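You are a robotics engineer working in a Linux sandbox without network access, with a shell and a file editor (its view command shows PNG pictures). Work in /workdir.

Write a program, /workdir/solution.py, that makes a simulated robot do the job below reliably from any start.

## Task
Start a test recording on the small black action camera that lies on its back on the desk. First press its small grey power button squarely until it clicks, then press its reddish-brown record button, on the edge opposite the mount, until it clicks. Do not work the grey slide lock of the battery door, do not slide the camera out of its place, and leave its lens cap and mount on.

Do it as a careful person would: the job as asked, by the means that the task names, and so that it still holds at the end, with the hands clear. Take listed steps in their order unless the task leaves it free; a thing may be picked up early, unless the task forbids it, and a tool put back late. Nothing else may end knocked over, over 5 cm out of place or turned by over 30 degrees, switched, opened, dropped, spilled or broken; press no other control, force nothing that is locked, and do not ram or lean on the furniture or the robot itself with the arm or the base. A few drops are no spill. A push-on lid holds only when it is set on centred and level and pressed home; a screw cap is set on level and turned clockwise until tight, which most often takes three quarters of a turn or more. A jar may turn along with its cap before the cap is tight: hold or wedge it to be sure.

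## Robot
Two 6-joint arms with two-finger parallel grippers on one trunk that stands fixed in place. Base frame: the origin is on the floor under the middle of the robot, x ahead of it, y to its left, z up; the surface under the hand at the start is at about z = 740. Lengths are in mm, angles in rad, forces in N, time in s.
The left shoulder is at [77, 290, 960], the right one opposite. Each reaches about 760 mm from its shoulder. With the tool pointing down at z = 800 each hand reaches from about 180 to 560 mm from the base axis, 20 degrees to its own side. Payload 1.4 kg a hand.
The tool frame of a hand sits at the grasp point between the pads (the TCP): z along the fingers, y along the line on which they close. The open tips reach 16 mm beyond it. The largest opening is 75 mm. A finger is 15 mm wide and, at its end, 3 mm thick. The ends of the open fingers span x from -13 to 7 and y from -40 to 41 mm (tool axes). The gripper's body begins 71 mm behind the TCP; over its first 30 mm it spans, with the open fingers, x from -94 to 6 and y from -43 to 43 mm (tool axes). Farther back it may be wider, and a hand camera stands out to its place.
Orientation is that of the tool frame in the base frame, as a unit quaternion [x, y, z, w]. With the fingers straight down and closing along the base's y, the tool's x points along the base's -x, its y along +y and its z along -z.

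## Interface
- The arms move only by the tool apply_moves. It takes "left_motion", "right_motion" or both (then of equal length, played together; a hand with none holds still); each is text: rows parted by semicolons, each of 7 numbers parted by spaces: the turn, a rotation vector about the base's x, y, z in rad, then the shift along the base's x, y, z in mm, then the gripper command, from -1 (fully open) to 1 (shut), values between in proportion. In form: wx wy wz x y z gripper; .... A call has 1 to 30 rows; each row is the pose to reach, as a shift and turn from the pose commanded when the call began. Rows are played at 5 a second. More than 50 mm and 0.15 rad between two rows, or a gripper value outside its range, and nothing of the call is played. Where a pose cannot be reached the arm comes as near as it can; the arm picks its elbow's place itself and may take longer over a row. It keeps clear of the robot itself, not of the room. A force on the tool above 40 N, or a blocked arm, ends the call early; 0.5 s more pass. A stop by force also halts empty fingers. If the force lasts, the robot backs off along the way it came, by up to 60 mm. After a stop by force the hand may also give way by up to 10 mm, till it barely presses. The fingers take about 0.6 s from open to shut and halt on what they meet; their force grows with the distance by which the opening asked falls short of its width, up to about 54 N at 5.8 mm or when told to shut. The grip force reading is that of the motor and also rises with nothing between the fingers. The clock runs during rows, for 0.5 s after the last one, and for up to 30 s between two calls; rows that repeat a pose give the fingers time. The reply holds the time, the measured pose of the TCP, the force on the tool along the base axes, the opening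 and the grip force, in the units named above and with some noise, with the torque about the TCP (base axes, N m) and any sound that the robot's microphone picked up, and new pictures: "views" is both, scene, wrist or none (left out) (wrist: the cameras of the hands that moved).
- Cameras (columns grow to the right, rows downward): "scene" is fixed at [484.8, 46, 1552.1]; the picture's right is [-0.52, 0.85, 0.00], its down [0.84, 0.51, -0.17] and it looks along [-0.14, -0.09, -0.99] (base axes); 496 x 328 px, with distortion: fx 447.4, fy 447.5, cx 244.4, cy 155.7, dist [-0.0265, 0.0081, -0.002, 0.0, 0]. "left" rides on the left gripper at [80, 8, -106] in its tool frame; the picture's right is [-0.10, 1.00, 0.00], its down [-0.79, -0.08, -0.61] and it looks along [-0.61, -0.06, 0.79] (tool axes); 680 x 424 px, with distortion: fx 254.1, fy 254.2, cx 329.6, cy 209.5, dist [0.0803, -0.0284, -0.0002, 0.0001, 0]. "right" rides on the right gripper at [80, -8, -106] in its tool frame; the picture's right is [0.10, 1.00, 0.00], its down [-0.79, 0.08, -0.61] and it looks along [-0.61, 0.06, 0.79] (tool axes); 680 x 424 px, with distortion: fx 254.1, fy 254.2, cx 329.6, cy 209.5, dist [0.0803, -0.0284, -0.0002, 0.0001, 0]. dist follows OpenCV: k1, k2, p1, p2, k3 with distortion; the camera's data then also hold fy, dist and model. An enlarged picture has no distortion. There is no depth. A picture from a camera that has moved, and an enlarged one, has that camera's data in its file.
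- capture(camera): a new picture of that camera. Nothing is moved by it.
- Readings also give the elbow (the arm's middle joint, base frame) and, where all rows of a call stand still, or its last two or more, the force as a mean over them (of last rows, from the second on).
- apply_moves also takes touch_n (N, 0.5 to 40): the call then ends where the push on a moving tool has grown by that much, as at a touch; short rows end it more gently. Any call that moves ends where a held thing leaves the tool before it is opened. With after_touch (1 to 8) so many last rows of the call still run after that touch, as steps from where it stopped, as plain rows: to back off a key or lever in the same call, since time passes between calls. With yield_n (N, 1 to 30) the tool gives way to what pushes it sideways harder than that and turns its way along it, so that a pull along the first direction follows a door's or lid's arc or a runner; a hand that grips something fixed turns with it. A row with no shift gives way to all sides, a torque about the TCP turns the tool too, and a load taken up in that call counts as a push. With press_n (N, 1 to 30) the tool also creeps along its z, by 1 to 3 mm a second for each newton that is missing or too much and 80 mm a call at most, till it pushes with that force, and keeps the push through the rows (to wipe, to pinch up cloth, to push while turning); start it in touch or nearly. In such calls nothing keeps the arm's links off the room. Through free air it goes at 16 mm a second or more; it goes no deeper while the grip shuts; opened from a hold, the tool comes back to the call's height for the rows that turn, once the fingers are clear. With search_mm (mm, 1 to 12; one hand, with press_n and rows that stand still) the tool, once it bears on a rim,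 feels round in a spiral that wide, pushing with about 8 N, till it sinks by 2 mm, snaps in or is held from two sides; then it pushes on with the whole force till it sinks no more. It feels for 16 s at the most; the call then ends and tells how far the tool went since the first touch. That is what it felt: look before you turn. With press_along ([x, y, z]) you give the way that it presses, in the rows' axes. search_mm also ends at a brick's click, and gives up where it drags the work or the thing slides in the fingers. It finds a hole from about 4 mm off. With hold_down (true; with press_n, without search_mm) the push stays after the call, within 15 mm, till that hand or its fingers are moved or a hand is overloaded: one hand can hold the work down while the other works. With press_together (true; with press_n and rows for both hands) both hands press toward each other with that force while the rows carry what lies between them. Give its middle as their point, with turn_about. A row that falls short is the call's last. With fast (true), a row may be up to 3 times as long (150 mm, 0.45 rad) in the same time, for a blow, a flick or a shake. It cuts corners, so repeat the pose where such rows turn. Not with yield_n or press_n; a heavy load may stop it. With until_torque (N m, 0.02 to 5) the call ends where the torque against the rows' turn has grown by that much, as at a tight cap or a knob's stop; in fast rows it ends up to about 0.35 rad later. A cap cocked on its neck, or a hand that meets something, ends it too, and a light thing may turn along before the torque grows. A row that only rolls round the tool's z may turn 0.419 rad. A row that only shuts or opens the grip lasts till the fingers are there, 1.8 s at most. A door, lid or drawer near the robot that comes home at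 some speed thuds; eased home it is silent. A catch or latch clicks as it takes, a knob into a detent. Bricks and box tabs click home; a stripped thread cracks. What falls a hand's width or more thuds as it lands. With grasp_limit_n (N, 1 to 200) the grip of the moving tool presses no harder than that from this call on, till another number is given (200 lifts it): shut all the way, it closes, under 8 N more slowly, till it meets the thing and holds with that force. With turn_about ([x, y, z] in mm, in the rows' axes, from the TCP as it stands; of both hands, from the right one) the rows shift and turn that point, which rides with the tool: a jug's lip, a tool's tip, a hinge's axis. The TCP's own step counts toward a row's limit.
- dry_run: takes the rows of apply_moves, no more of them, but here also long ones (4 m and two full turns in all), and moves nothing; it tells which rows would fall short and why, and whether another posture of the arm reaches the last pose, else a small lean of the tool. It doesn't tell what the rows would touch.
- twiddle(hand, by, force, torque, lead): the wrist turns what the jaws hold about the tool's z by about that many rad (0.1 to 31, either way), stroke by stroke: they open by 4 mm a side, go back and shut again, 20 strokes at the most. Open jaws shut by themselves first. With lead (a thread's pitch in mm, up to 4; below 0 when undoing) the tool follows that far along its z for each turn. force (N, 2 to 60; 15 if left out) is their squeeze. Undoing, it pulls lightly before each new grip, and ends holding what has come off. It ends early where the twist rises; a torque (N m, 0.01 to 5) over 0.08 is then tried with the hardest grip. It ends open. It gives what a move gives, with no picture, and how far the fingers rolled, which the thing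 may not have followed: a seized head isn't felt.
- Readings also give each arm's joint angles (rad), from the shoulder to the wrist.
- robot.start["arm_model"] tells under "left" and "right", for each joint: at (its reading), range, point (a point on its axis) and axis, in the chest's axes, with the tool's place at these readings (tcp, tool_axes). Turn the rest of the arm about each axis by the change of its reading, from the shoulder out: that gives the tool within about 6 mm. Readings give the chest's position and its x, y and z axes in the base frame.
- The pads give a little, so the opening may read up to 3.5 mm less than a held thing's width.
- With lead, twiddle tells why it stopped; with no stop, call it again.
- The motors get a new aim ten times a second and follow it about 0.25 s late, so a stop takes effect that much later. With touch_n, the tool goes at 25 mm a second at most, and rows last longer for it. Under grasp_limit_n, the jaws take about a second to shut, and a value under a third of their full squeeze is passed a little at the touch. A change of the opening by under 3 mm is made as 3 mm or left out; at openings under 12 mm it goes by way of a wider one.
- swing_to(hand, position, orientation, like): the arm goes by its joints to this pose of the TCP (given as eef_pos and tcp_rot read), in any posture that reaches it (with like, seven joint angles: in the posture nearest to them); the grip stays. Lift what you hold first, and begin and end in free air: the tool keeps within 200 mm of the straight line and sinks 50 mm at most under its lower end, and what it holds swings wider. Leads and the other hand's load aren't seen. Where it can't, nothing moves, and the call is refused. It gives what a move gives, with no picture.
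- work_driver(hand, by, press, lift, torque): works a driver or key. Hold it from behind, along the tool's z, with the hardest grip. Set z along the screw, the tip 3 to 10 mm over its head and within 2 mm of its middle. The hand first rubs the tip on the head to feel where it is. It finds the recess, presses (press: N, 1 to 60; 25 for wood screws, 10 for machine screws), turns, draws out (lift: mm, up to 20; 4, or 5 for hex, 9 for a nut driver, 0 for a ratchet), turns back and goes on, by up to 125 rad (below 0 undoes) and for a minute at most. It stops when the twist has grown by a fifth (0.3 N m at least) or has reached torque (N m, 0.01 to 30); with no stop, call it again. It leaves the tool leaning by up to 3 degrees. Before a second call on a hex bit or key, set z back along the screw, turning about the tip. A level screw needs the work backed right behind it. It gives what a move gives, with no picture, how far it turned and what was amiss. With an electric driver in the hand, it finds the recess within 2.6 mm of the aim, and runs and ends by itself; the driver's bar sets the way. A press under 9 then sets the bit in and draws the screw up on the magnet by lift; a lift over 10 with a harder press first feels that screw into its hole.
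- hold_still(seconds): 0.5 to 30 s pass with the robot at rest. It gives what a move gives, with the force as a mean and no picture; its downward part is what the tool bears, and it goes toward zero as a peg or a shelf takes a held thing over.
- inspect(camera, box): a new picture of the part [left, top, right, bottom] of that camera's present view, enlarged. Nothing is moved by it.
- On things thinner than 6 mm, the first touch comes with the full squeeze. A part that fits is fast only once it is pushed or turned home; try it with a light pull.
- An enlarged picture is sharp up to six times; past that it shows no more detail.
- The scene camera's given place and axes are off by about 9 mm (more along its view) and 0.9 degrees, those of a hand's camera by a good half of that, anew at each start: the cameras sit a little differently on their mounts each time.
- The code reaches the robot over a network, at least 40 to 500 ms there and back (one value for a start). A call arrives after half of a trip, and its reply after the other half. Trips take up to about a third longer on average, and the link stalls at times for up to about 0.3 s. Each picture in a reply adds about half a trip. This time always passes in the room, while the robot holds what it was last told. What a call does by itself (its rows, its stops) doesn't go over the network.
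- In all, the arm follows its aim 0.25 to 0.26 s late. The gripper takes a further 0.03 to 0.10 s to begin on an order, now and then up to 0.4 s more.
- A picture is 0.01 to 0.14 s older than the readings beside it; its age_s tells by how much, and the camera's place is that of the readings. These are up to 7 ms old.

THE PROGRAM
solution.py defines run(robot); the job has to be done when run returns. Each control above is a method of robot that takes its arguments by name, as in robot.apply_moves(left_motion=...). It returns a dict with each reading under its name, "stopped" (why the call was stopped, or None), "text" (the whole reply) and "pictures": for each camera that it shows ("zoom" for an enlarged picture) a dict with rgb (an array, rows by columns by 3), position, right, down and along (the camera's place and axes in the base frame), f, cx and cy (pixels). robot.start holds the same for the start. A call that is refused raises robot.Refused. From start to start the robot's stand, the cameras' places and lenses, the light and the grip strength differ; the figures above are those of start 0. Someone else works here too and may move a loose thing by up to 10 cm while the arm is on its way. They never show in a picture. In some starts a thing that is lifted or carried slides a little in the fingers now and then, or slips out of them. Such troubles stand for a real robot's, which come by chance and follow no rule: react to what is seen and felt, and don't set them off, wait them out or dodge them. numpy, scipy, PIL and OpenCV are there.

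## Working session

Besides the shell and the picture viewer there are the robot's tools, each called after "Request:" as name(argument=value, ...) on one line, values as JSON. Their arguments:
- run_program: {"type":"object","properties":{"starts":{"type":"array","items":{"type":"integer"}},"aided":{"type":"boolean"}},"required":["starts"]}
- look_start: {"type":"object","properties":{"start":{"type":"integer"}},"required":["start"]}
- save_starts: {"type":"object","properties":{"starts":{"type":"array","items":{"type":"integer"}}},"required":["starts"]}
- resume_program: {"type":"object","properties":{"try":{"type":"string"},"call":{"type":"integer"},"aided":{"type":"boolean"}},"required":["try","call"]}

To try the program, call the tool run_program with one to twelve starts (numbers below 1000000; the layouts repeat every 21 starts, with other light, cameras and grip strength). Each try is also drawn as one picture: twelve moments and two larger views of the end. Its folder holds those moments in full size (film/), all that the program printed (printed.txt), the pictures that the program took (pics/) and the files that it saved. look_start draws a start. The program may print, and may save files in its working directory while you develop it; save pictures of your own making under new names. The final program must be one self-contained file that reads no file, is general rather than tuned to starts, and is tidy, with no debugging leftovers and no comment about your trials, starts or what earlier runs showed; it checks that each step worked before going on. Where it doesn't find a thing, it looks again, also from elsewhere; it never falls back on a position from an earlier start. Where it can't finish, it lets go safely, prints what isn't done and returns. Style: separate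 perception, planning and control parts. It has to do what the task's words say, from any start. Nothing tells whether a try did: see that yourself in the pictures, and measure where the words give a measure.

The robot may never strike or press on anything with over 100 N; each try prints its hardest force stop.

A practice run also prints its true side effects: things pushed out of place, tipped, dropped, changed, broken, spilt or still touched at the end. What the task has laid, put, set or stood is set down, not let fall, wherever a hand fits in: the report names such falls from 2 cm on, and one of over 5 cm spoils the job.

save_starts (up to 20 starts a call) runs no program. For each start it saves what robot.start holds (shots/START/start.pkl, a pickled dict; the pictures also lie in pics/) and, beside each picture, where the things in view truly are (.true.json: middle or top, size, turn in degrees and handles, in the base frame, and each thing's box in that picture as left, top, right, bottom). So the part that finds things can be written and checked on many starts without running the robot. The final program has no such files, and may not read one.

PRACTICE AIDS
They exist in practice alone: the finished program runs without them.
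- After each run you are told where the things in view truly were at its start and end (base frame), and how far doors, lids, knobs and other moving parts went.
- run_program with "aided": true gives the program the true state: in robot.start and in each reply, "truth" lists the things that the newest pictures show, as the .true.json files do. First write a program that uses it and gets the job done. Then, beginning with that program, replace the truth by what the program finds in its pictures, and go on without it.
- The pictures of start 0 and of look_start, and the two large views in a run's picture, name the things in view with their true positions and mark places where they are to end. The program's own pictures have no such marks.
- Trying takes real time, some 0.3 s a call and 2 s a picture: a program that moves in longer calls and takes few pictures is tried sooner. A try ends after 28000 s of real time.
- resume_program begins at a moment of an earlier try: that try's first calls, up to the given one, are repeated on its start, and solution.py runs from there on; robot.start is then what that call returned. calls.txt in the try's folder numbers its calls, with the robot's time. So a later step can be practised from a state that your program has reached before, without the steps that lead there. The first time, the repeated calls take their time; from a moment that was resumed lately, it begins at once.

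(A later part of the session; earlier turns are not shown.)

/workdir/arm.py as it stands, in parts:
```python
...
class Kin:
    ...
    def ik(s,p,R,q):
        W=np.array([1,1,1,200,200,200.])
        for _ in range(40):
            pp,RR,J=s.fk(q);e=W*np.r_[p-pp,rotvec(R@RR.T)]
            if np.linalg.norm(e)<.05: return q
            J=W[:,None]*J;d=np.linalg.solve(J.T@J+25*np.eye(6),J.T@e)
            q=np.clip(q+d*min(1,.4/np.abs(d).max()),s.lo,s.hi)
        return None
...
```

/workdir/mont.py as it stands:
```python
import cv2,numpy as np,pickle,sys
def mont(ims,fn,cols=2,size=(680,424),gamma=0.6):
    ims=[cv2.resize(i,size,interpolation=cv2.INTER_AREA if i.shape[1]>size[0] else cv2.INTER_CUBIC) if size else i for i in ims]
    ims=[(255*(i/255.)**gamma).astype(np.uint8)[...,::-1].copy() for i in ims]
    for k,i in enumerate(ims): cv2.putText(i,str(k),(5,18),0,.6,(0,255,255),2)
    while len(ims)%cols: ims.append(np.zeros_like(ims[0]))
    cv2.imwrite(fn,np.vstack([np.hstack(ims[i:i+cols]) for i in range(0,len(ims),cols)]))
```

Request:
run_program(starts=[3,4,5,7,8,9], aided=true)

```text
start 3: the program ran to its end; ended at 47 s after 54 calls; force stops 0; side effects: none; picture: runs/007_start3/film.png
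truly, at the start (base frame, mm): camera power button middle [520.0, 42.0, 768.0], slid to -0.0 (shut 0.0, open 1.0); camera record button middle [515.0, 9.0, 752.0], slid to -0.0 (shut 0.0, open 1.0); fitted adhesive base middle [502.0, 88.0, 758.0], turned -6.0 degrees; mount buckle middle [503.0, 81.0, 757.0], turned to 0.0 degrees (shut 0.0, open 50.0); black lens cap middle [483.0, 26.0, 771.0], turned -3.0 degrees; tilting camera mount middle [501.0, 66.0, 756.0], turned -3.0 degrees; action camera middle [499.0, 34.0, 757.0], turned -3.0 degrees; mount thumb screw middle [524.0, 68.0, 757.0], turned to 0.0 degrees (shut 0.0, open 180.0); camera battery door middle [533.0, 31.0, 754.0], turned to 0.2 degrees (shut 0.0, open 90.0); black storage case zip middle [570.0, -245.0, 767.0], slid to 0.0 (shut 104.0, open 0.0); blue storage case zip middle [635.0, 107.0, 766.0], slid to 104.0 (shut 104.0, open 0.0); housing buckle middle [645.0, -131.0, 757.0], turned to 0.0 degrees (shut 0.0, open -50.0); parcel scale tare button middle [584.0, 365.0, 759.0], slid to -0.0 (shut 0.0, open 2.0); housing thumb screw middle [650.0, -105.0, 757.0], turned to 0.0 degrees (shut 0.0, open 180.0); black storage case middle [643.0, -284.0, 758.0], turned -80.0 degrees; blue storage case lid middle [704.0, 154.0, 799.0], turned to -0.0 degrees (shut 0.0, open 180.0)
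truly, at the end (base frame, mm): camera power button middle [520.0, 42.0, 768.0], slid to -0.0 (shut 0.0, open 1.0); camera record button middle [515.0, 9.0, 752.0], slid to -0.0 (shut 0.0, open 1.0); black lens cap middle [483.0, 26.0, 771.0], turned -3.0 degrees; fitted adhesive base middle [502.0, 88.0, 758.0], turned -6.0 degrees; mount buckle middle [503.0, 81.0, 757.0], turned to 0.0 degrees (shut 0.0, open 50.0); tilting camera mount middle [501.0, 66.0, 756.0], turned -3.0 degrees; action camera middle [499.0, 34.0, 757.0], turned -3.0 degrees; mount thumb screw middle [524.0, 68.0, 757.0], turned to 0.0 degrees (shut 0.0, open 180.0); battery door slide lock middle [533.0, 41.0, 766.0], slid to 0.0 (shut 0.0, open 5.0); camera battery door middle [533.0, 31.0, 754.0], turned to 0.2 degrees (shut 0.0, open 90.0); black storage case zip middle [570.0, -245.0, 767.0], slid to 0.0 (shut 104.0, open 0.0); blue storage case lid middle [704.0, 154.0, 799.0], turned to -0.0 degrees (shut 0.0, open 180.0); blue storage case middle [703.0, 154.0, 758.0], turned -94.0 degrees; housing thumb screw middle [650.0, -105.0, 757.0], turned to 0.0 degrees (shut 0.0, open 180.0); housing buckle middle [645.0, -131.0, 757.0], turned to 0.0 degrees (shut 0.0, open -50.0); housing latch middle [681.0, -69.0, 754.0], turned to -0.0 degrees (shut 0.0, open 80.0)
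truly, parts that move: camera power button slides from 0 (shut) to 1 (open) mm: -0 at the start, -0 to -0 on the way, -0 at the end; camera record button slides from 0 (shut) to 1 (open) mm: -0 at the start, -0 to -0 on the way, -0 at the end; mount buckle turns from 0 (shut) to 50 (open) degrees: 0 at the start, 0 to 0 on the way, 0 at the end; mount thumb screw turns from 0 (shut) to 180 (open) degrees: 0 at the start, 0 to 0 on the way, 0 at the end; camera battery door turns from 0 (shut) to 90 (open) degrees: 0.2 at the start, 0.2 to 0.2 on the way, 0.2 at the end; black storage case zip slides from 104 (shut) to 0 (open) mm: 0 at the start, 0 to 0 on the way, 0 at the end; blue storage case zip slides from 104 (shut) to 0 (open) mm: 104 at the start, 104 to 104 on the way, 104 at the end; housing buckle turns from 0 (shut) to -50 (open) degrees: 0 at the start, 0 to 0 on the way, 0 at the end
tilt 4 [0.41228988 1.06833614 0.71629402 1.28733791 1.5639186  1.64611811]
settle [3.6, 2.6, 3.7, 0.6]
settle [2.6, 3.2, 2.9, 4.1, 4.8, 6.8]
settle [0.6]
tilt 20 [0.56394427 1.06461268 0.79577606 1.0044348  1.79733343 0.46743676]
settle [2.5, 9.8, 2.0, 2.7, 3.5, 6.6]
settle [1.0, 1.7, 1.0, 2.3, 1.6, 3.7]

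start 4: the program ran to its end; ended at 44 s after 55 calls; force stops 0; side effects: none; picture: runs/007_start4/film.png
truly, at the start (base frame, mm): camera power button middle [570.0, 92.0, 768.0], slid to -0.0 (shut 0.0, open 1.0); black lens cap middle [533.0, 76.0, 771.0], turned -3.0 degrees; fitted adhesive base middle [552.0, 138.0, 758.0], turned -6.0 degrees; mount buckle middle [553.0, 131.0, 757.0], turned to 0.0 degrees (shut 0.0, open 50.0); tilting camera mount middle [551.0, 116.0, 756.0], turned -3.0 degrees; action camera middle [549.0, 84.0, 757.0], turned -3.0 degrees; mount thumb screw middle [574.0, 118.0, 757.0], turned to 0.0 degrees (shut 0.0, open 180.0); blue storage case zip middle [685.0, 157.0, 766.0], slid to 104.0 (shut 104.0, open 0.0); parcel scale tare button middle [634.0, 415.0, 759.0], slid to -0.0 (shut 0.0, open 2.0); blue storage case lid middle [754.0, 204.0, 799.0], turned to -0.0 degrees (shut 0.0, open 180.0); blue storage case middle [753.0, 204.0, 758.0], turned -94.0 degrees
truly, at the end (base frame, mm): camera power button middle [570.0, 92.0, 768.0], slid to -0.0 (shut 0.0, open 1.0); black lens cap middle [533.0, 76.0, 771.0], turned -3.0 degrees; fitted adhesive base middle [552.0, 138.0, 758.0], turned -6.0 degrees; mount buckle middle [553.0, 131.0, 757.0], turned to 0.0 degrees (shut 0.0, open 50.0); tilting camera mount middle [551.0, 116.0, 756.0], turned -3.0 degrees; action camera middle [549.0, 84.0, 757.0], turned -3.0 degrees; mount thumb screw middle [574.0, 118.0, 757.0], turned to 0.0 degrees (shut 0.0, open 180.0); battery door slide lock middle [583.0, 91.0, 766.0], slid to 0.0 (shut 0.0, open 5.0); blue storage case lid middle [754.0, 204.0, 799.0], turned to -0.0 degrees (shut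 0.0, open 180.0); blue storage case middle [753.0, 204.0, 758.0], turned -94.0 degrees; housing thumb screw middle [700.0, -55.0, 757.0], turned to 0.0 degrees (shut 0.0, open 180.0); housing latch middle [731.0, -19.0, 754.0], turned to -0.0 degrees (shut 0.0, open 80.0); housing buckle middle [695.0, -81.0, 757.0], turned to 0.0 degrees (shut 0.0, open -50.0); parcel scale tare button middle [634.0, 415.0, 759.0], slid to -0.0 (shut 0.0, open 2.0); clear dive housing middle [732.0, -62.0, 764.0], turned -78.0 degrees; grey lens cloth middle [728.0, -72.0, 741.0], its own corners [[678.0, -2.0, 741.0], [672.0, -136.0, 743.0], [777.0, -141.0, 742.0], [784.0, -7.0, 741.0]], 100% lying open
truly, parts that move: camera power button slides from 0 (shut) to 1 (open) mm: -0 at the start, -0 to -0 on the way, -0 at the end; mount buckle turns from 0 (shut) to 50 (open) degrees: 0 at the start, 0 to 0 on the way, 0 at the end; mount thumb screw turns from 0 (shut) to 180 (open) degrees: 0 at the start, 0 to 0 on the way, 0 at the end; blue storage case zip slides from 104 (shut) to 0 (open) mm: 104 at the start, 104 to 104 on the way, 104 at the end; parcel scale tare button slides from 0 (shut) to 2 (open) mm: -0 at the start, -0 to -0 on the way, -0 at the end; blue storage case lid turns from 0 (shut) to 180 (open) degrees: -0 at the start, -0 to -0 on the way, -0 at the end; camera record button slides from 0 (shut) to 1 (open) mm: -0 at the start, -0 to -0 on the way, -0 at the end; battery door slide lock slides from 0 (shut) to 5 (open) mm: 0 at the start, 0 to 0 on the way, 0 at the end
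tilt 10 [0.28887031 1.0426096  0.78189762 1.14335991 1.55381454 1.64577995]
settle [2.8, 1.2, 0.8]
settle [2.2, 7.8, 4.0, 5.2, 2.2, 5.3]
settle [2.1, 1.4, 0.5]
tilt 24 [0.44519266 1.07337871 0.79325708 0.90704134 1.78712071 0.33754212]
settle [2.3, 3.2, 1.8, 2.8, 3.1, 5.1]
settle [2.5, 3.2, 1.6, 2.2, 2.9, 2.6]

start 5: the program ran to its end; ended at 48 s after 61 calls; force stops 0; side effects: none; picture: runs/007_start5/film.png
truly, at the start (base frame, mm): black storage case zip middle [620.0, -245.0, 767.0], slid to 0.0 (shut 104.0, open 0.0); black lens cap middle [533.0, 26.0, 771.0], turned -3.0 degrees; fitted adhesive base middle [552.0, 88.0, 758.0], turned -6.0 degrees; mount buckle middle [553.0, 81.0, 757.0], turned to 0.0 degrees (shut 0.0, open 50.0); tilting camera mount middle [551.0, 66.0, 756.0], turned -3.0 degrees; action camera middle [549.0, 34.0, 757.0], turned -3.0 degrees; mount thumb screw middle [574.0, 68.0, 757.0], turned to 0.0 degrees (shut 0.0, open 180.0); housing buckle middle [695.0, -131.0, 757.0], turned to 0.0 degrees (shut 0.0, open -50.0); black storage case middle [693.0, -284.0, 758.0], turned -80.0 degrees; housing thumb screw middle [700.0, -105.0, 757.0], turned to 0.0 degrees (shut 0.0, open 180.0); contents leaflet middle [714.0, -227.0, 740.0], its own corners [[662.0, -189.0, 740.0], [661.0, -263.0, 740.0], [766.0, -264.0, 740.0], [767.0, -190.0, 741.0]], 100% lying open; steel pin middle [701.0, -322.0, 747.0], turned -70.0 degrees; grey lens cloth middle [728.0, -122.0, 741.0], its own corners [[678.0, -53.0, 741.0], [672.0, -186.0, 743.0], [777.0, -191.0, 742.0], [784.0, -57.0, 741.0]], 100% lying open; clear cloth sleeve middle [728.0, -117.0, 741.0]; blue storage case zip middle [685.0, 107.0,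 766.0], slid to 104.0 (shut 104.0, open 0.0); clear dive housing middle [732.0, -112.0, 764.0], turned -78.0 degrees
truly, at the end (base frame, mm): camera power button middle [570.0, 42.0, 768.0], slid to -0.0 (shut 0.0, open 1.0); black lens cap middle [533.0, 26.0, 771.0], turned -3.0 degrees; fitted adhesive base middle [552.0, 88.0, 758.0], turned -6.0 degrees; mount buckle middle [553.0, 81.0, 757.0], turned to 0.0 degrees (shut 0.0, open 50.0); tilting camera mount middle [551.0, 66.0, 756.0], turned -3.0 degrees; action camera middle [549.0, 34.0, 757.0], turned -3.0 degrees; mount thumb screw middle [574.0, 68.0, 757.0], turned to 0.0 degrees (shut 0.0, open 180.0); battery door slide lock middle [583.0, 41.0, 766.0], slid to 0.0 (shut 0.0, open 5.0); blue storage case zip middle [685.0, 107.0, 766.0], slid to 104.0 (shut 104.0, open 0.0); blue storage case lid middle [754.0, 154.0, 799.0], turned to -0.0 degrees (shut 0.0, open 180.0); black storage case zip middle [620.0, -245.0, 767.0], slid to 0.0 (shut 104.0, open 0.0); blue storage case middle [753.0, 154.0, 758.0], turned -94.0 degrees; housing thumb screw middle [700.0, -105.0, 757.0], turned to 0.0 degrees (shut 0.0, open 180.0); housing latch middle [731.0, -69.0, 754.0], turned to -0.0 degrees (shut 0.0, open 80.0); housing buckle middle [695.0, -131.0, 757.0], turned to 0.0 degrees (shut 0.0, open -50.0); parcel scale tare button middle [634.0, 365.0, 759.0], slid to -0.0 (shut 0.0, open 2.0)
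truly, parts that move: black storage case zip slides from 104 (shut) to 0 (open) mm: 0 at the start, 0 to 0 on the way, 0 at the end; mount buckle turns from 0 (shut) to 50 (open) degrees: 0 at the start, 0 to 0 on the way, 0 at the end; mount thumb screw turns from 0 (shut) to 180 (open) degrees: 0 at the start, 0 to 0 on the way, 0 at the end; housing buckle turns from 0 (shut) to -50 (open) degrees: 0 at the start, 0 to 0 on the way, 0 at the end; housing thumb screw turns from 0 (shut) to 180 (open) degrees: 0 at the start, 0 to 0 on the way, 0 at the end; blue storage case zip slides from 104 (shut) to 0 (open) mm: 104 at the start, 104 to 104 on the way, 104 at the end; camera power button slides from 0 (shut) to 1 (open) mm: -0 at the start, -0 to -0 on the way, -0 at the end; camera record button slides from 0 (shut) to 1 (open) mm: -0 at the start, -0 to -0 on the way, -0 at the end
tilt 14 [0.37192462 1.07041988 0.7466724  1.08122219 1.54750915 1.64667355]
settle [1.0, 1.2, 2.4, 2.9, 1.6, 0.9]
settle [2.6, 2.0, 1.3, 1.3, 1.9, 2.3]
settle [1.7, 3.5, 1.9, 4.1, 1.6, 1.3]
tilt 30 [0.54299846 1.08317613 0.79991903 0.81305119 1.86389551 0.40509291]
settle [2.4, 2.0, 1.8, 1.7, 4.8, 1.4]
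settle [2.3, 1.6, 2.9, 3.4, 6.1, 3.1]

start 7: the program ran to its end; ended at 39 s after 57 calls; force stops 0; side effects: none; picture: runs/007_start7/film.png
truly, at the start (base frame, mm): black lens cap middle [533.0, 76.0, 771.0], turned -3.0 degrees; action camera middle [549.0, 84.0, 757.0], turned -3.0 degrees; tilting camera mount middle [551.0, 116.0, 756.0], turned -3.0 degrees; fitted adhesive base middle [552.0, 138.0, 758.0], turned -6.0 degrees; black storage case zip middle [620.0, -195.0, 767.0], slid to 0.0 (shut 104.0, open 0.0); mount buckle middle [553.0, 131.0, 757.0], turned to 0.0 degrees (shut 0.0, open 50.0); mount thumb screw middle [574.0, 118.0, 757.0], turned to 0.0 degrees (shut 0.0, open 180.0); housing buckle middle [695.0, -81.0, 757.0], turned to 0.0 degrees (shut 0.0, open -50.0); housing thumb screw middle [700.0, -55.0, 757.0], turned to 0.0 degrees (shut 0.0, open 180.0); black storage case middle [693.0, -234.0, 758.0], turned -80.0 degrees; contents leaflet middle [714.0, -177.0, 740.0], its own corners [[662.0, -139.0, 740.0], [661.0, -213.0, 740.0], [766.0, -214.0, 740.0], [767.0, -140.0, 741.0]], 100% lying open; grey lens cloth middle [728.0, -72.0, 741.0], its own corners [[678.0, -2.0, 741.0], [672.0, -136.0, 743.0], [777.0, -141.0, 742.0], [784.0, -7.0, 741.0]], 100% lying open
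truly, at the end (base frame, mm): camera power button middle [570.0, 92.0, 768.0], slid to -0.0 (shut 0.0, open 1.0); black lens cap middle [533.0, 76.0, 771.0], turned -3.0 degrees; fitted adhesive base middle [552.0, 138.0, 758.0], turned -6.0 degrees; mount buckle middle [553.0, 131.0, 757.0], turned to 0.0 degrees (shut 0.0, open 50.0); tilting camera mount middle [551.0, 116.0, 756.0], turned -3.0 degrees; action camera middle [549.0, 84.0, 757.0], turned -3.0 degrees; mount thumb screw middle [574.0, 118.0, 757.0], turned to 0.0 degrees (shut 0.0, open 180.0); battery door slide lock middle [583.0, 91.0, 766.0], slid to 0.0 (shut 0.0, open 5.0); blue storage case lid middle [754.0, 204.0, 799.0], turned to -0.0 degrees (shut 0.0, open 180.0); blue storage case middle [753.0, 204.0, 758.0], turned -94.0 degrees; housing thumb screw middle [700.0, -55.0, 757.0], turned to 0.0 degrees (shut 0.0, open 180.0); housing latch middle [731.0, -19.0, 754.0], turned to -0.0 degrees (shut 0.0, open 80.0); housing buckle middle [695.0, -81.0, 757.0], turned to 0.0 degrees (shut 0.0, open -50.0); black storage case zip middle [620.0, -195.0, 767.0], slid to 0.0 (shut 104.0, open 0.0); parcel scale tare button middle [634.0, 415.0, 759.0], slid to -0.0 (shut 0.0, open 2.0); clear dive housing middle [732.0, -62.0, 764.0], turned -78.0 degrees
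truly, parts that move: black storage case zip slides from 104 (shut) to 0 (open) mm: 0 at the start, 0 to 0 on the way, 0 at the end; mount buckle turns from 0 (shut) to 50 (open) degrees: 0 at the start, 0 to 0 on the way, 0 at the end; mount thumb screw turns from 0 (shut) to 180 (open) degrees: 0 at the start, 0 to 0 on the way, 0 at the end; housing buckle turns from 0 (shut) to -50 (open) degrees: 0 at the start, 0 to 0 on the way, 0 at the end; housing thumb screw turns from 0 (shut) to 180 (open) degrees: 0 at the start, 0 to 0 on the way, 0 at the end; camera power button slides from 0 (shut) to 1 (open) mm: -0 at the start, -0 to -0 on the way, -0 at the end; camera record button slides from 0 (shut) to 1 (open) mm: -0 at the start, -0 to -0 on the way, -0 at the end; battery door slide lock slides from 0 (shut) to 5 (open) mm: 0 at the start, 0 to 0 on the way, 0 at the end
tilt 10 [0.28937696 1.04229201 0.78240964 1.14316439 1.55385765 1.6462391 ]
settle [2.2, 3.4, 2.3, 1.7, 1.6, 2.6]
settle [2.1, 2.7, 1.6, 2.4, 1.1, 1.4]
settle [2.2, 3.0, 2.5, 3.9, 2.8, 2.1]
tilt 24 [0.44558394 1.07383422 0.79216937 0.90770554 1.78723079 0.33789837]
settle [1.8, 0.9]
settle [3.8, 5.3, 2.8, 3.4, 2.4, 6.1]

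start 8: the program ran to its end; ended at 56 s after 58 calls; force stops 0; side effects: none; picture: runs/007_start8/film.png
truly, at the start (base frame, mm): camera power button middle [570.0, 42.0, 768.0], slid to -0.0 (shut 0.0, open 1.0); black lens cap middle [533.0, 26.0, 771.0], turned -3.0 degrees; action camera middle [549.0, 34.0, 757.0], turned -3.0 degrees; black storage case zip middle [620.0, -245.0, 767.0], slid to 0.0 (shut 104.0, open 0.0); fitted adhesive base middle [552.0, 88.0, 758.0], turned -6.0 degrees; tilting camera mount middle [551.0, 66.0, 756.0], turned -3.0 degrees; mount buckle middle [553.0, 81.0, 757.0], turned to 0.0 degrees (shut 0.0, open 50.0); mount thumb screw middle [574.0, 68.0, 757.0], turned to 0.0 degrees (shut 0.0, open 180.0); housing buckle middle [695.0, -131.0, 757.0], turned to 0.0 degrees (shut 0.0, open -50.0); housing thumb screw middle [700.0, -105.0, 757.0], turned to 0.0 degrees (shut 0.0, open 180.0); black storage case middle [693.0, -284.0, 758.0], turned -80.0 degrees; contents leaflet middle [714.0, -227.0, 740.0], its own corners [[662.0, -189.0, 740.0], [661.0, -263.0, 740.0], [766.0, -264.0, 740.0], [767.0, -190.0, 741.0]], 100% lying open; grey lens cloth middle [728.0, -122.0, 741.0], its own corners [[678.0, -53.0, 741.0], [672.0, -186.0, 743.0], [777.0, -191.0, 742.0], [784.0, -57.0, 741.0]], 100% lying open; clear cloth sleeve middle [728.0, -117.0, 741.0]; clear dive housing middle [732.0, -112.0, 764.0], turned -78.0 degrees; housing latch middle [731.0, -69.0, 754.0], turned to -0.0 degrees (shut 0.0, open 80.0)
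truly, at the end (base frame, mm): camera power button middle [570.0, 42.0, 768.0], slid to -0.0 (shut 0.0, open 1.0); black lens cap middle [533.0, 26.0, 771.0], turned -3.0 degrees; fitted adhesive base middle [552.0, 88.0, 758.0], turned -6.0 degrees; mount buckle middle [553.0, 81.0, 757.0], turned to 0.0 degrees (shut 0.0, open 50.0); tilting camera mount middle [551.0, 66.0, 756.0], turned -3.0 degrees; action camera middle [549.0, 34.0, 757.0], turned -3.0 degrees; mount thumb screw middle [574.0, 68.0, 757.0], turned to 0.0 degrees (shut 0.0, open 180.0); battery door slide lock middle [583.0, 41.0, 766.0], slid to 0.0 (shut 0.0, open 5.0); blue storage case zip middle [685.0, 107.0, 766.0], slid to 104.0 (shut 104.0, open 0.0); blue storage case lid middle [754.0, 154.0, 799.0], turned to -0.0 degrees (shut 0.0, open 180.0); black storage case zip middle [620.0, -245.0, 767.0], slid to 0.0 (shut 104.0, open 0.0); blue storage case middle [753.0, 154.0, 758.0], turned -94.0 degrees; housing thumb screw middle [700.0, -105.0, 757.0], turned to 0.0 degrees (shut 0.0, open 180.0); housing latch middle [731.0, -69.0, 754.0], turned to -0.0 degrees (shut 0.0, open 80.0); housing buckle middle [695.0, -131.0, 757.0], turned to 0.0 degrees (shut 0.0, open -50.0); parcel scale tare button middle [634.0, 365.0, 759.0], slid to -0.0 (shut 0.0, open 2.0)
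truly, parts that move: camera power button slides from 0 (shut) to 1 (open) mm: -0 at the start, -0 to -0 on the way, -0 at the end; black storage case zip slides from 104 (shut) to 0 (open) mm: 0 at the start, 0 to 0 on the way, 0 at the end; mount buckle turns from 0 (shut) to 50 (open) degrees: 0 at the start, 0 to 0 on the way, 0 at the end; mount thumb screw turns from 0 (shut) to 180 (open) degrees: 0 at the start, 0 to 0 on the way, 0 at the end; housing buckle turns from 0 (shut) to -50 (open) degrees: 0 at the start, 0 to 0 on the way, 0 at the end; housing thumb screw turns from 0 (shut) to 180 (open) degrees: 0 at the start, 0 to 0 on the way, 0 at the end; housing latch turns from 0 (shut) to 80 (open) degrees: -0 at the start, -0 to -0 on the way, -0 at the end; battery door slide lock slides from 0 (shut) to 5 (open) mm: 0 at the start, 0 to 0 on the way, 0 at the end
tilt 14 [0.37159584 1.06914673 0.74876697 1.08044767 1.54740403 1.64626803]
settle [8.6, 1.4, 3.6, 2.2, 3.0, 2.6]
settle [4.2, 2.1, 0.6]
settle [7.8, 1.7, 4.2, 8.8, 4.1, 8.5]
tilt 30 [0.54280139 1.08167138 0.80236118 0.81202115 1.86374262 0.40483242]
settle [1.4, 2.3, 3.3, 1.6, 1.6, 4.3]
settle [1.9, 3.1, 4.9, 1.3, 3.4, 0.7]

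start 9: the program ran to its end; ended at 49 s after 57 calls; force stops 0; side effects: none; picture: runs/007_start9/film.png
truly, at the start (base frame, mm): fitted adhesive base middle [502.0, 88.0, 758.0], turned -6.0 degrees; mount buckle middle [503.0, 81.0, 757.0], turned to 0.0 degrees (shut 0.0, open 50.0); black lens cap middle [483.0, 26.0, 771.0], turned -3.0 degrees; tilting camera mount middle [501.0, 66.0, 756.0], turned -3.0 degrees; action camera middle [499.0, 34.0, 757.0], turned -3.0 degrees; mount thumb screw middle [524.0, 68.0, 757.0], turned to 0.0 degrees (shut 0.0, open 180.0); blue storage case zip middle [635.0, 107.0, 766.0], slid to 104.0 (shut 104.0, open 0.0); parcel scale tare button middle [584.0, 365.0, 759.0], slid to -0.0 (shut 0.0, open 2.0); black storage case zip middle [570.0, -245.0, 767.0], slid to 0.0 (shut 104.0, open 0.0); blue storage case lid middle [704.0, 154.0, 799.0], turned to -0.0 degrees (shut 0.0, open 180.0); blue storage case middle [703.0, 154.0, 758.0], turned -94.0 degrees; housing buckle middle [645.0, -131.0, 757.0], turned to 0.0 degrees (shut 0.0, open -50.0); housing thumb screw middle [650.0, -105.0, 757.0], turned to 0.0 degrees (shut 0.0, open 180.0); black storage case middle [643.0, -284.0, 758.0], turned -80.0 degrees; contents leaflet middle [664.0, -227.0, 740.0], its own corners [[612.0, -189.0, 740.0], [611.0, -263.0, 740.0], [716.0, -264.0, 740.0], [717.0, -190.0, 740.0]], 100% lying open; clear dive housing middle [682.0, -112.0, 764.0], turned -78.0 degrees
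truly, at the end (base frame, mm): camera power button middle [520.0, 42.0, 768.0], slid to -0.0 (shut 0.0, open 1.0); camera record button middle [515.0, 9.0, 752.0], slid to -0.0 (shut 0.0, open 1.0); black lens cap middle [483.0, 26.0, 771.0], turned -3.0 degrees; fitted adhesive base middle [502.0, 88.0, 758.0], turned -6.0 degrees; mount buckle middle [503.0, 81.0, 757.0], turned to 0.0 degrees (shut 0.0, open 50.0); tilting camera mount middle [501.0, 66.0, 756.0], turned -3.0 degrees; action camera middle [499.0, 34.0, 757.0], turned -3.0 degrees; mount thumb screw middle [524.0, 68.0, 757.0], turned to 0.0 degrees (shut 0.0, open 180.0); battery door slide lock middle [533.0, 41.0, 766.0], slid to 0.0 (shut 0.0, open 5.0); blue storage case lid middle [704.0, 154.0, 799.0], turned to -0.0 degrees (shut 0.0, open 180.0); blue storage case middle [703.0, 154.0, 758.0], turned -94.0 degrees; housing thumb screw middle [650.0, -105.0, 757.0], turned to 0.0 degrees (shut 0.0, open 180.0); housing latch middle [681.0, -69.0, 754.0], turned to -0.0 degrees (shut 0.0, open 80.0); black storage case zip middle [570.0, -245.0, 767.0], slid to 0.0 (shut 104.0, open 0.0); housing buckle middle [645.0, -131.0, 757.0], turned to 0.0 degrees (shut 0.0, open -50.0); parcel scale tare button middle [584.0, 365.0, 759.0], slid to -0.0 (shut 0.0, open 2.0)
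truly, parts that move: mount buckle turns from 0 (shut) to 50 (open) degrees: 0 at the start, 0 to 0 on the way, 0 at the end; mount thumb screw turns from 0 (shut) to 180 (open) degrees: 0 at the start, 0 to 0 on the way, 0 at the end; blue storage case zip slides from 104 (shut) to 0 (open) mm: 104 at the start, 104 to 104 on the way, 104 at the end; parcel scale tare button slides from 0 (shut) to 2 (open) mm: -0 at the start, -0 to -0 on the way, -0 at the end; black storage case zip slides from 104 (shut) to 0 (open) mm: 0 at the start, 0 to 0 on the way, 0 at the end; blue storage case lid turns from 0 (shut) to 180 (open) degrees: -0 at the start, -0 to -0 on the way, -0 at the end; housing buckle turns from 0 (shut) to -50 (open) degrees: 0 at the start, 0 to 0 on the way, 0 at the end; housing thumb screw turns from 0 (shut) to 180 (open) degrees: 0 at the start, 0 to 0 on the way, 0 at the end
tilt 4 [0.41179136 1.06661702 0.71972908 1.28556702 1.56379984 1.64585039]
settle [3.4, 0.6]
settle [1.0, 6.2, 4.9, 2.6, 3.6, 3.6]
settle [2.2, 2.9, 2.5, 3.9, 2.6, 3.4]
tilt 20 [0.56338654 1.06282596 0.79931305 1.00253652 1.79710656 0.4671086 ]
settle [2.2, 1.9, 1.4, 3.9, 6.5, 3.1]
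settle [1.6, 4.6, 5.5, 4.0, 1.3, 3.4]
```

```bash
cd /workdir; cat > an2.py <<'E'
from arm import *
import sys
np.set_printoptions(suppress=True,linewidth=200,precision=0)
for s in (3,):
    m,log,H,O,Ro=pickle.load(open(f'runs/007_start{s}/log.pkl','rb'))
    K=Kin(m['left'],np.array([0,0,960.]))
    prev=None
    for h in H:
        qm=K.ik(h['p'],h['R'],h['q']);qc=K.ik(h['cp'],h['cR'],h['q'])
        if prev is not None:
            print('lead0',1000*(qc-prev),'moved',1000*(qm-prev),'lead1',1000*(qc-qm))
        prev=qm
E
python3 an2.py
```

```text
lead0 [   8.  -18.  139. -127.    1.    6.] moved [   2.    6.  128. -118.    0.   -1.] lead1 [  6. -24.  10.  -9.   0.   7.]
lead0 [  8. -29.   1. -10.   0.   7.] moved [ 2. -9. -1. -9.  0.  2.] lead1 [  5. -20.   1.  -0.  -0.   5.]
lead0 [ 2. 15.  3. 14. -1.  5.] moved [-2. -3. 21. -1. -1. -2.] lead1 [  3.  18. -18.  15.   1.   7.]
lead0 [  5.  24. -37.  21.   2.   7.] moved [  1.  15. -42.  26.   0.   1.] lead1 [ 4.  8.  4. -5.  2.  6.]
lead0 [ 4.  8.  4. -5.  2.  6.] moved [ 2.  2. -5.  2.  2.  2.] lead1 [ 3.  7.  9. -7. -0.  4.]
lead0 [  -5.  -21.  102. -100.   -1.    4.] moved [ -4.  -8. 102. -94.  -0.   3.] lead1 [ -1. -13.  -0.  -6.  -1.   1.]
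lead0 [  7.  15. -19.   8.  -2.  -1.] moved [ 4.  2.  0.  1. -0.  2.] lead1 [  2.  14. -19.   7.  -2.  -2.]
lead0 [ -6.  16. -27.   4.  -2.  -6.] moved [ -4.   4. -21.   2.   0.  -1.] lead1 [-1. 12. -7.  2. -3. -4.]
lead0 [  7. -18.  17.   2.  -4.  -4.] moved [ 4.  1. 13.  5. -0. -2.] lead1 [  3. -20.   4.  -2.  -3.  -3.]
lead0 [ -5. -22. -14. -10.  -4.  -2.] moved [ -4.  -7. -10.  -9.   0.  -3.] lead1 [ -1. -15.  -4.  -1.  -4.   0.]
lead0 [ 7. 16. 14. 10. -4.  3.] moved [ 3.  2. 27.  0. -3.  2.] lead1 [  4.  14. -14.  10.  -1.   1.]
lead0 [  2.  27.  22. -50.   8.   2.] moved [ -1.  11.  20. -47.   2.  -1.] lead1 [ 2. 17.  1. -3.  5.  3.]
lead0 [   0.  -17. -146.  162.   -1.    2.] moved [   1.  -14. -135.  156.   -0.    1.] lead1 [ -0.  -4. -11.   7.  -0.   1.]
lead0 [  151.    -9.    -8.  -198.   233. -1178.] moved [  150.    10.   -24.  -183.   229. -1169.] lead1 [  1. -19.  16. -15.   4.  -9.]
lead0 [   5.  -34.  124. -123.   10.  -18.] moved [   2.  -12.  110. -111.    3.  -12.] lead1 [  3. -22.  13. -12.   6.  -6.]
lead0 [ -5. -24. -13.  -2.   4.   0.] moved [ -4. -17.  -8.  -2.   1.   1.] lead1 [-1. -7. -5.  1.  2. -1.]
lead0 [ 7. 28. 11. 10.  1.  2.] moved [ 4. 12. 11.  5.  0. -1.] lead1 [ 3. 16. -0.  4.  1.  3.]
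lead0 [ -5.  18. -14.  -8.  -0.   6.] moved [ -4.  14. -20.   1.  -2.   2.] lead1 [ -1.   4.   6. -10.   2.   4.]
lead0 [  7. -27.  22. -13.   3.   4.] moved [  5.  -5.  17. -12.   2.   2.] lead1 [  2. -21.   5.  -1.   1.   1.]
lead0 [ -6. -26. -13.  16.  -1.   0.] moved [ -4. -11. -14.  14.   1.  -1.] lead1 [ -2. -15.   1.   2.  -2.   1.]
lead0 [  6.  32.  60. -66.  -8.   1.] moved [  3.  14.  61. -64.  -3.   3.] lead1 [ 3. 18. -1. -2. -6. -2.]
lead0 [ -5.  19. -10.   7.  -3.  -4.] moved [-4.  2.  1.  0. -2. -6.] lead1 [ -1.  18. -12.   7.  -1.   1.]
lead0 [  7.   6. -16.   9.   8.   4.] moved [  5.   2. -10.   8.   7.   4.] lead1 [ 2.  4. -6.  1.  1. -0.]
lead0 [ -6. -17.  14. -12. -11.  -2.] moved [ -5.  -2.  14. -10. -12.   0.] lead1 [ -1. -15.  -1.  -3.   1.  -2.]
lead0 [  7.  13. -16.   9.  13.  -4.] moved [  5.   3. -11.  11.   8.  -2.] lead1 [ 2. 10. -5. -2.  4. -2.]
lead0 [ -6. -17.  10. -13.   1.  -3.] moved [ -4.  -1.  13. -12.  -1.  -0.] lead1 [ -2. -16.  -3.  -1.   2.  -2.]
lead0 [  30. -599.  576.   23.    6.   27.] moved [  27. -586.  570.   15.    0.   21.] lead1 [  3. -13.   6.   7.   6.   6.]
```

```bash
cd /workdir; python3 -c "
from mont import *
ims=[];f=[]
for s in (3,4,5,7,8,9):
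    m,log,H,O,Ro=pickle.load(open(f'runs/007_start{s}/log.pkl','rb'))
    if s==3:print([(i,l['tag']) for i,l in enumerate(log)])
    ims+=[log[i]['zoom']['rgb'] for i in (0,4,8,12)]
    if s in(3,5,8): f+=[log[i]['zoom']['rgb'] for i in (2,6,9)]
mont(ims,'pics/z.png',cols=4,size=(480,300),gamma=.7)
mont(f,'pics/z2.png',cols=3,size=(600,374),gamma=.7)
"
```

```text
[(0, 'scene'), (1, 'scene'), (2, 'finger'), (3, 'finger'), (4, 'power'), (5, 'power'), (6, 'finger'), (7, 'power'), (8, 'power'), (9, 'finger'), (10, 'pinch'), (11, 'pinch'), (12, 'pinch')]
```

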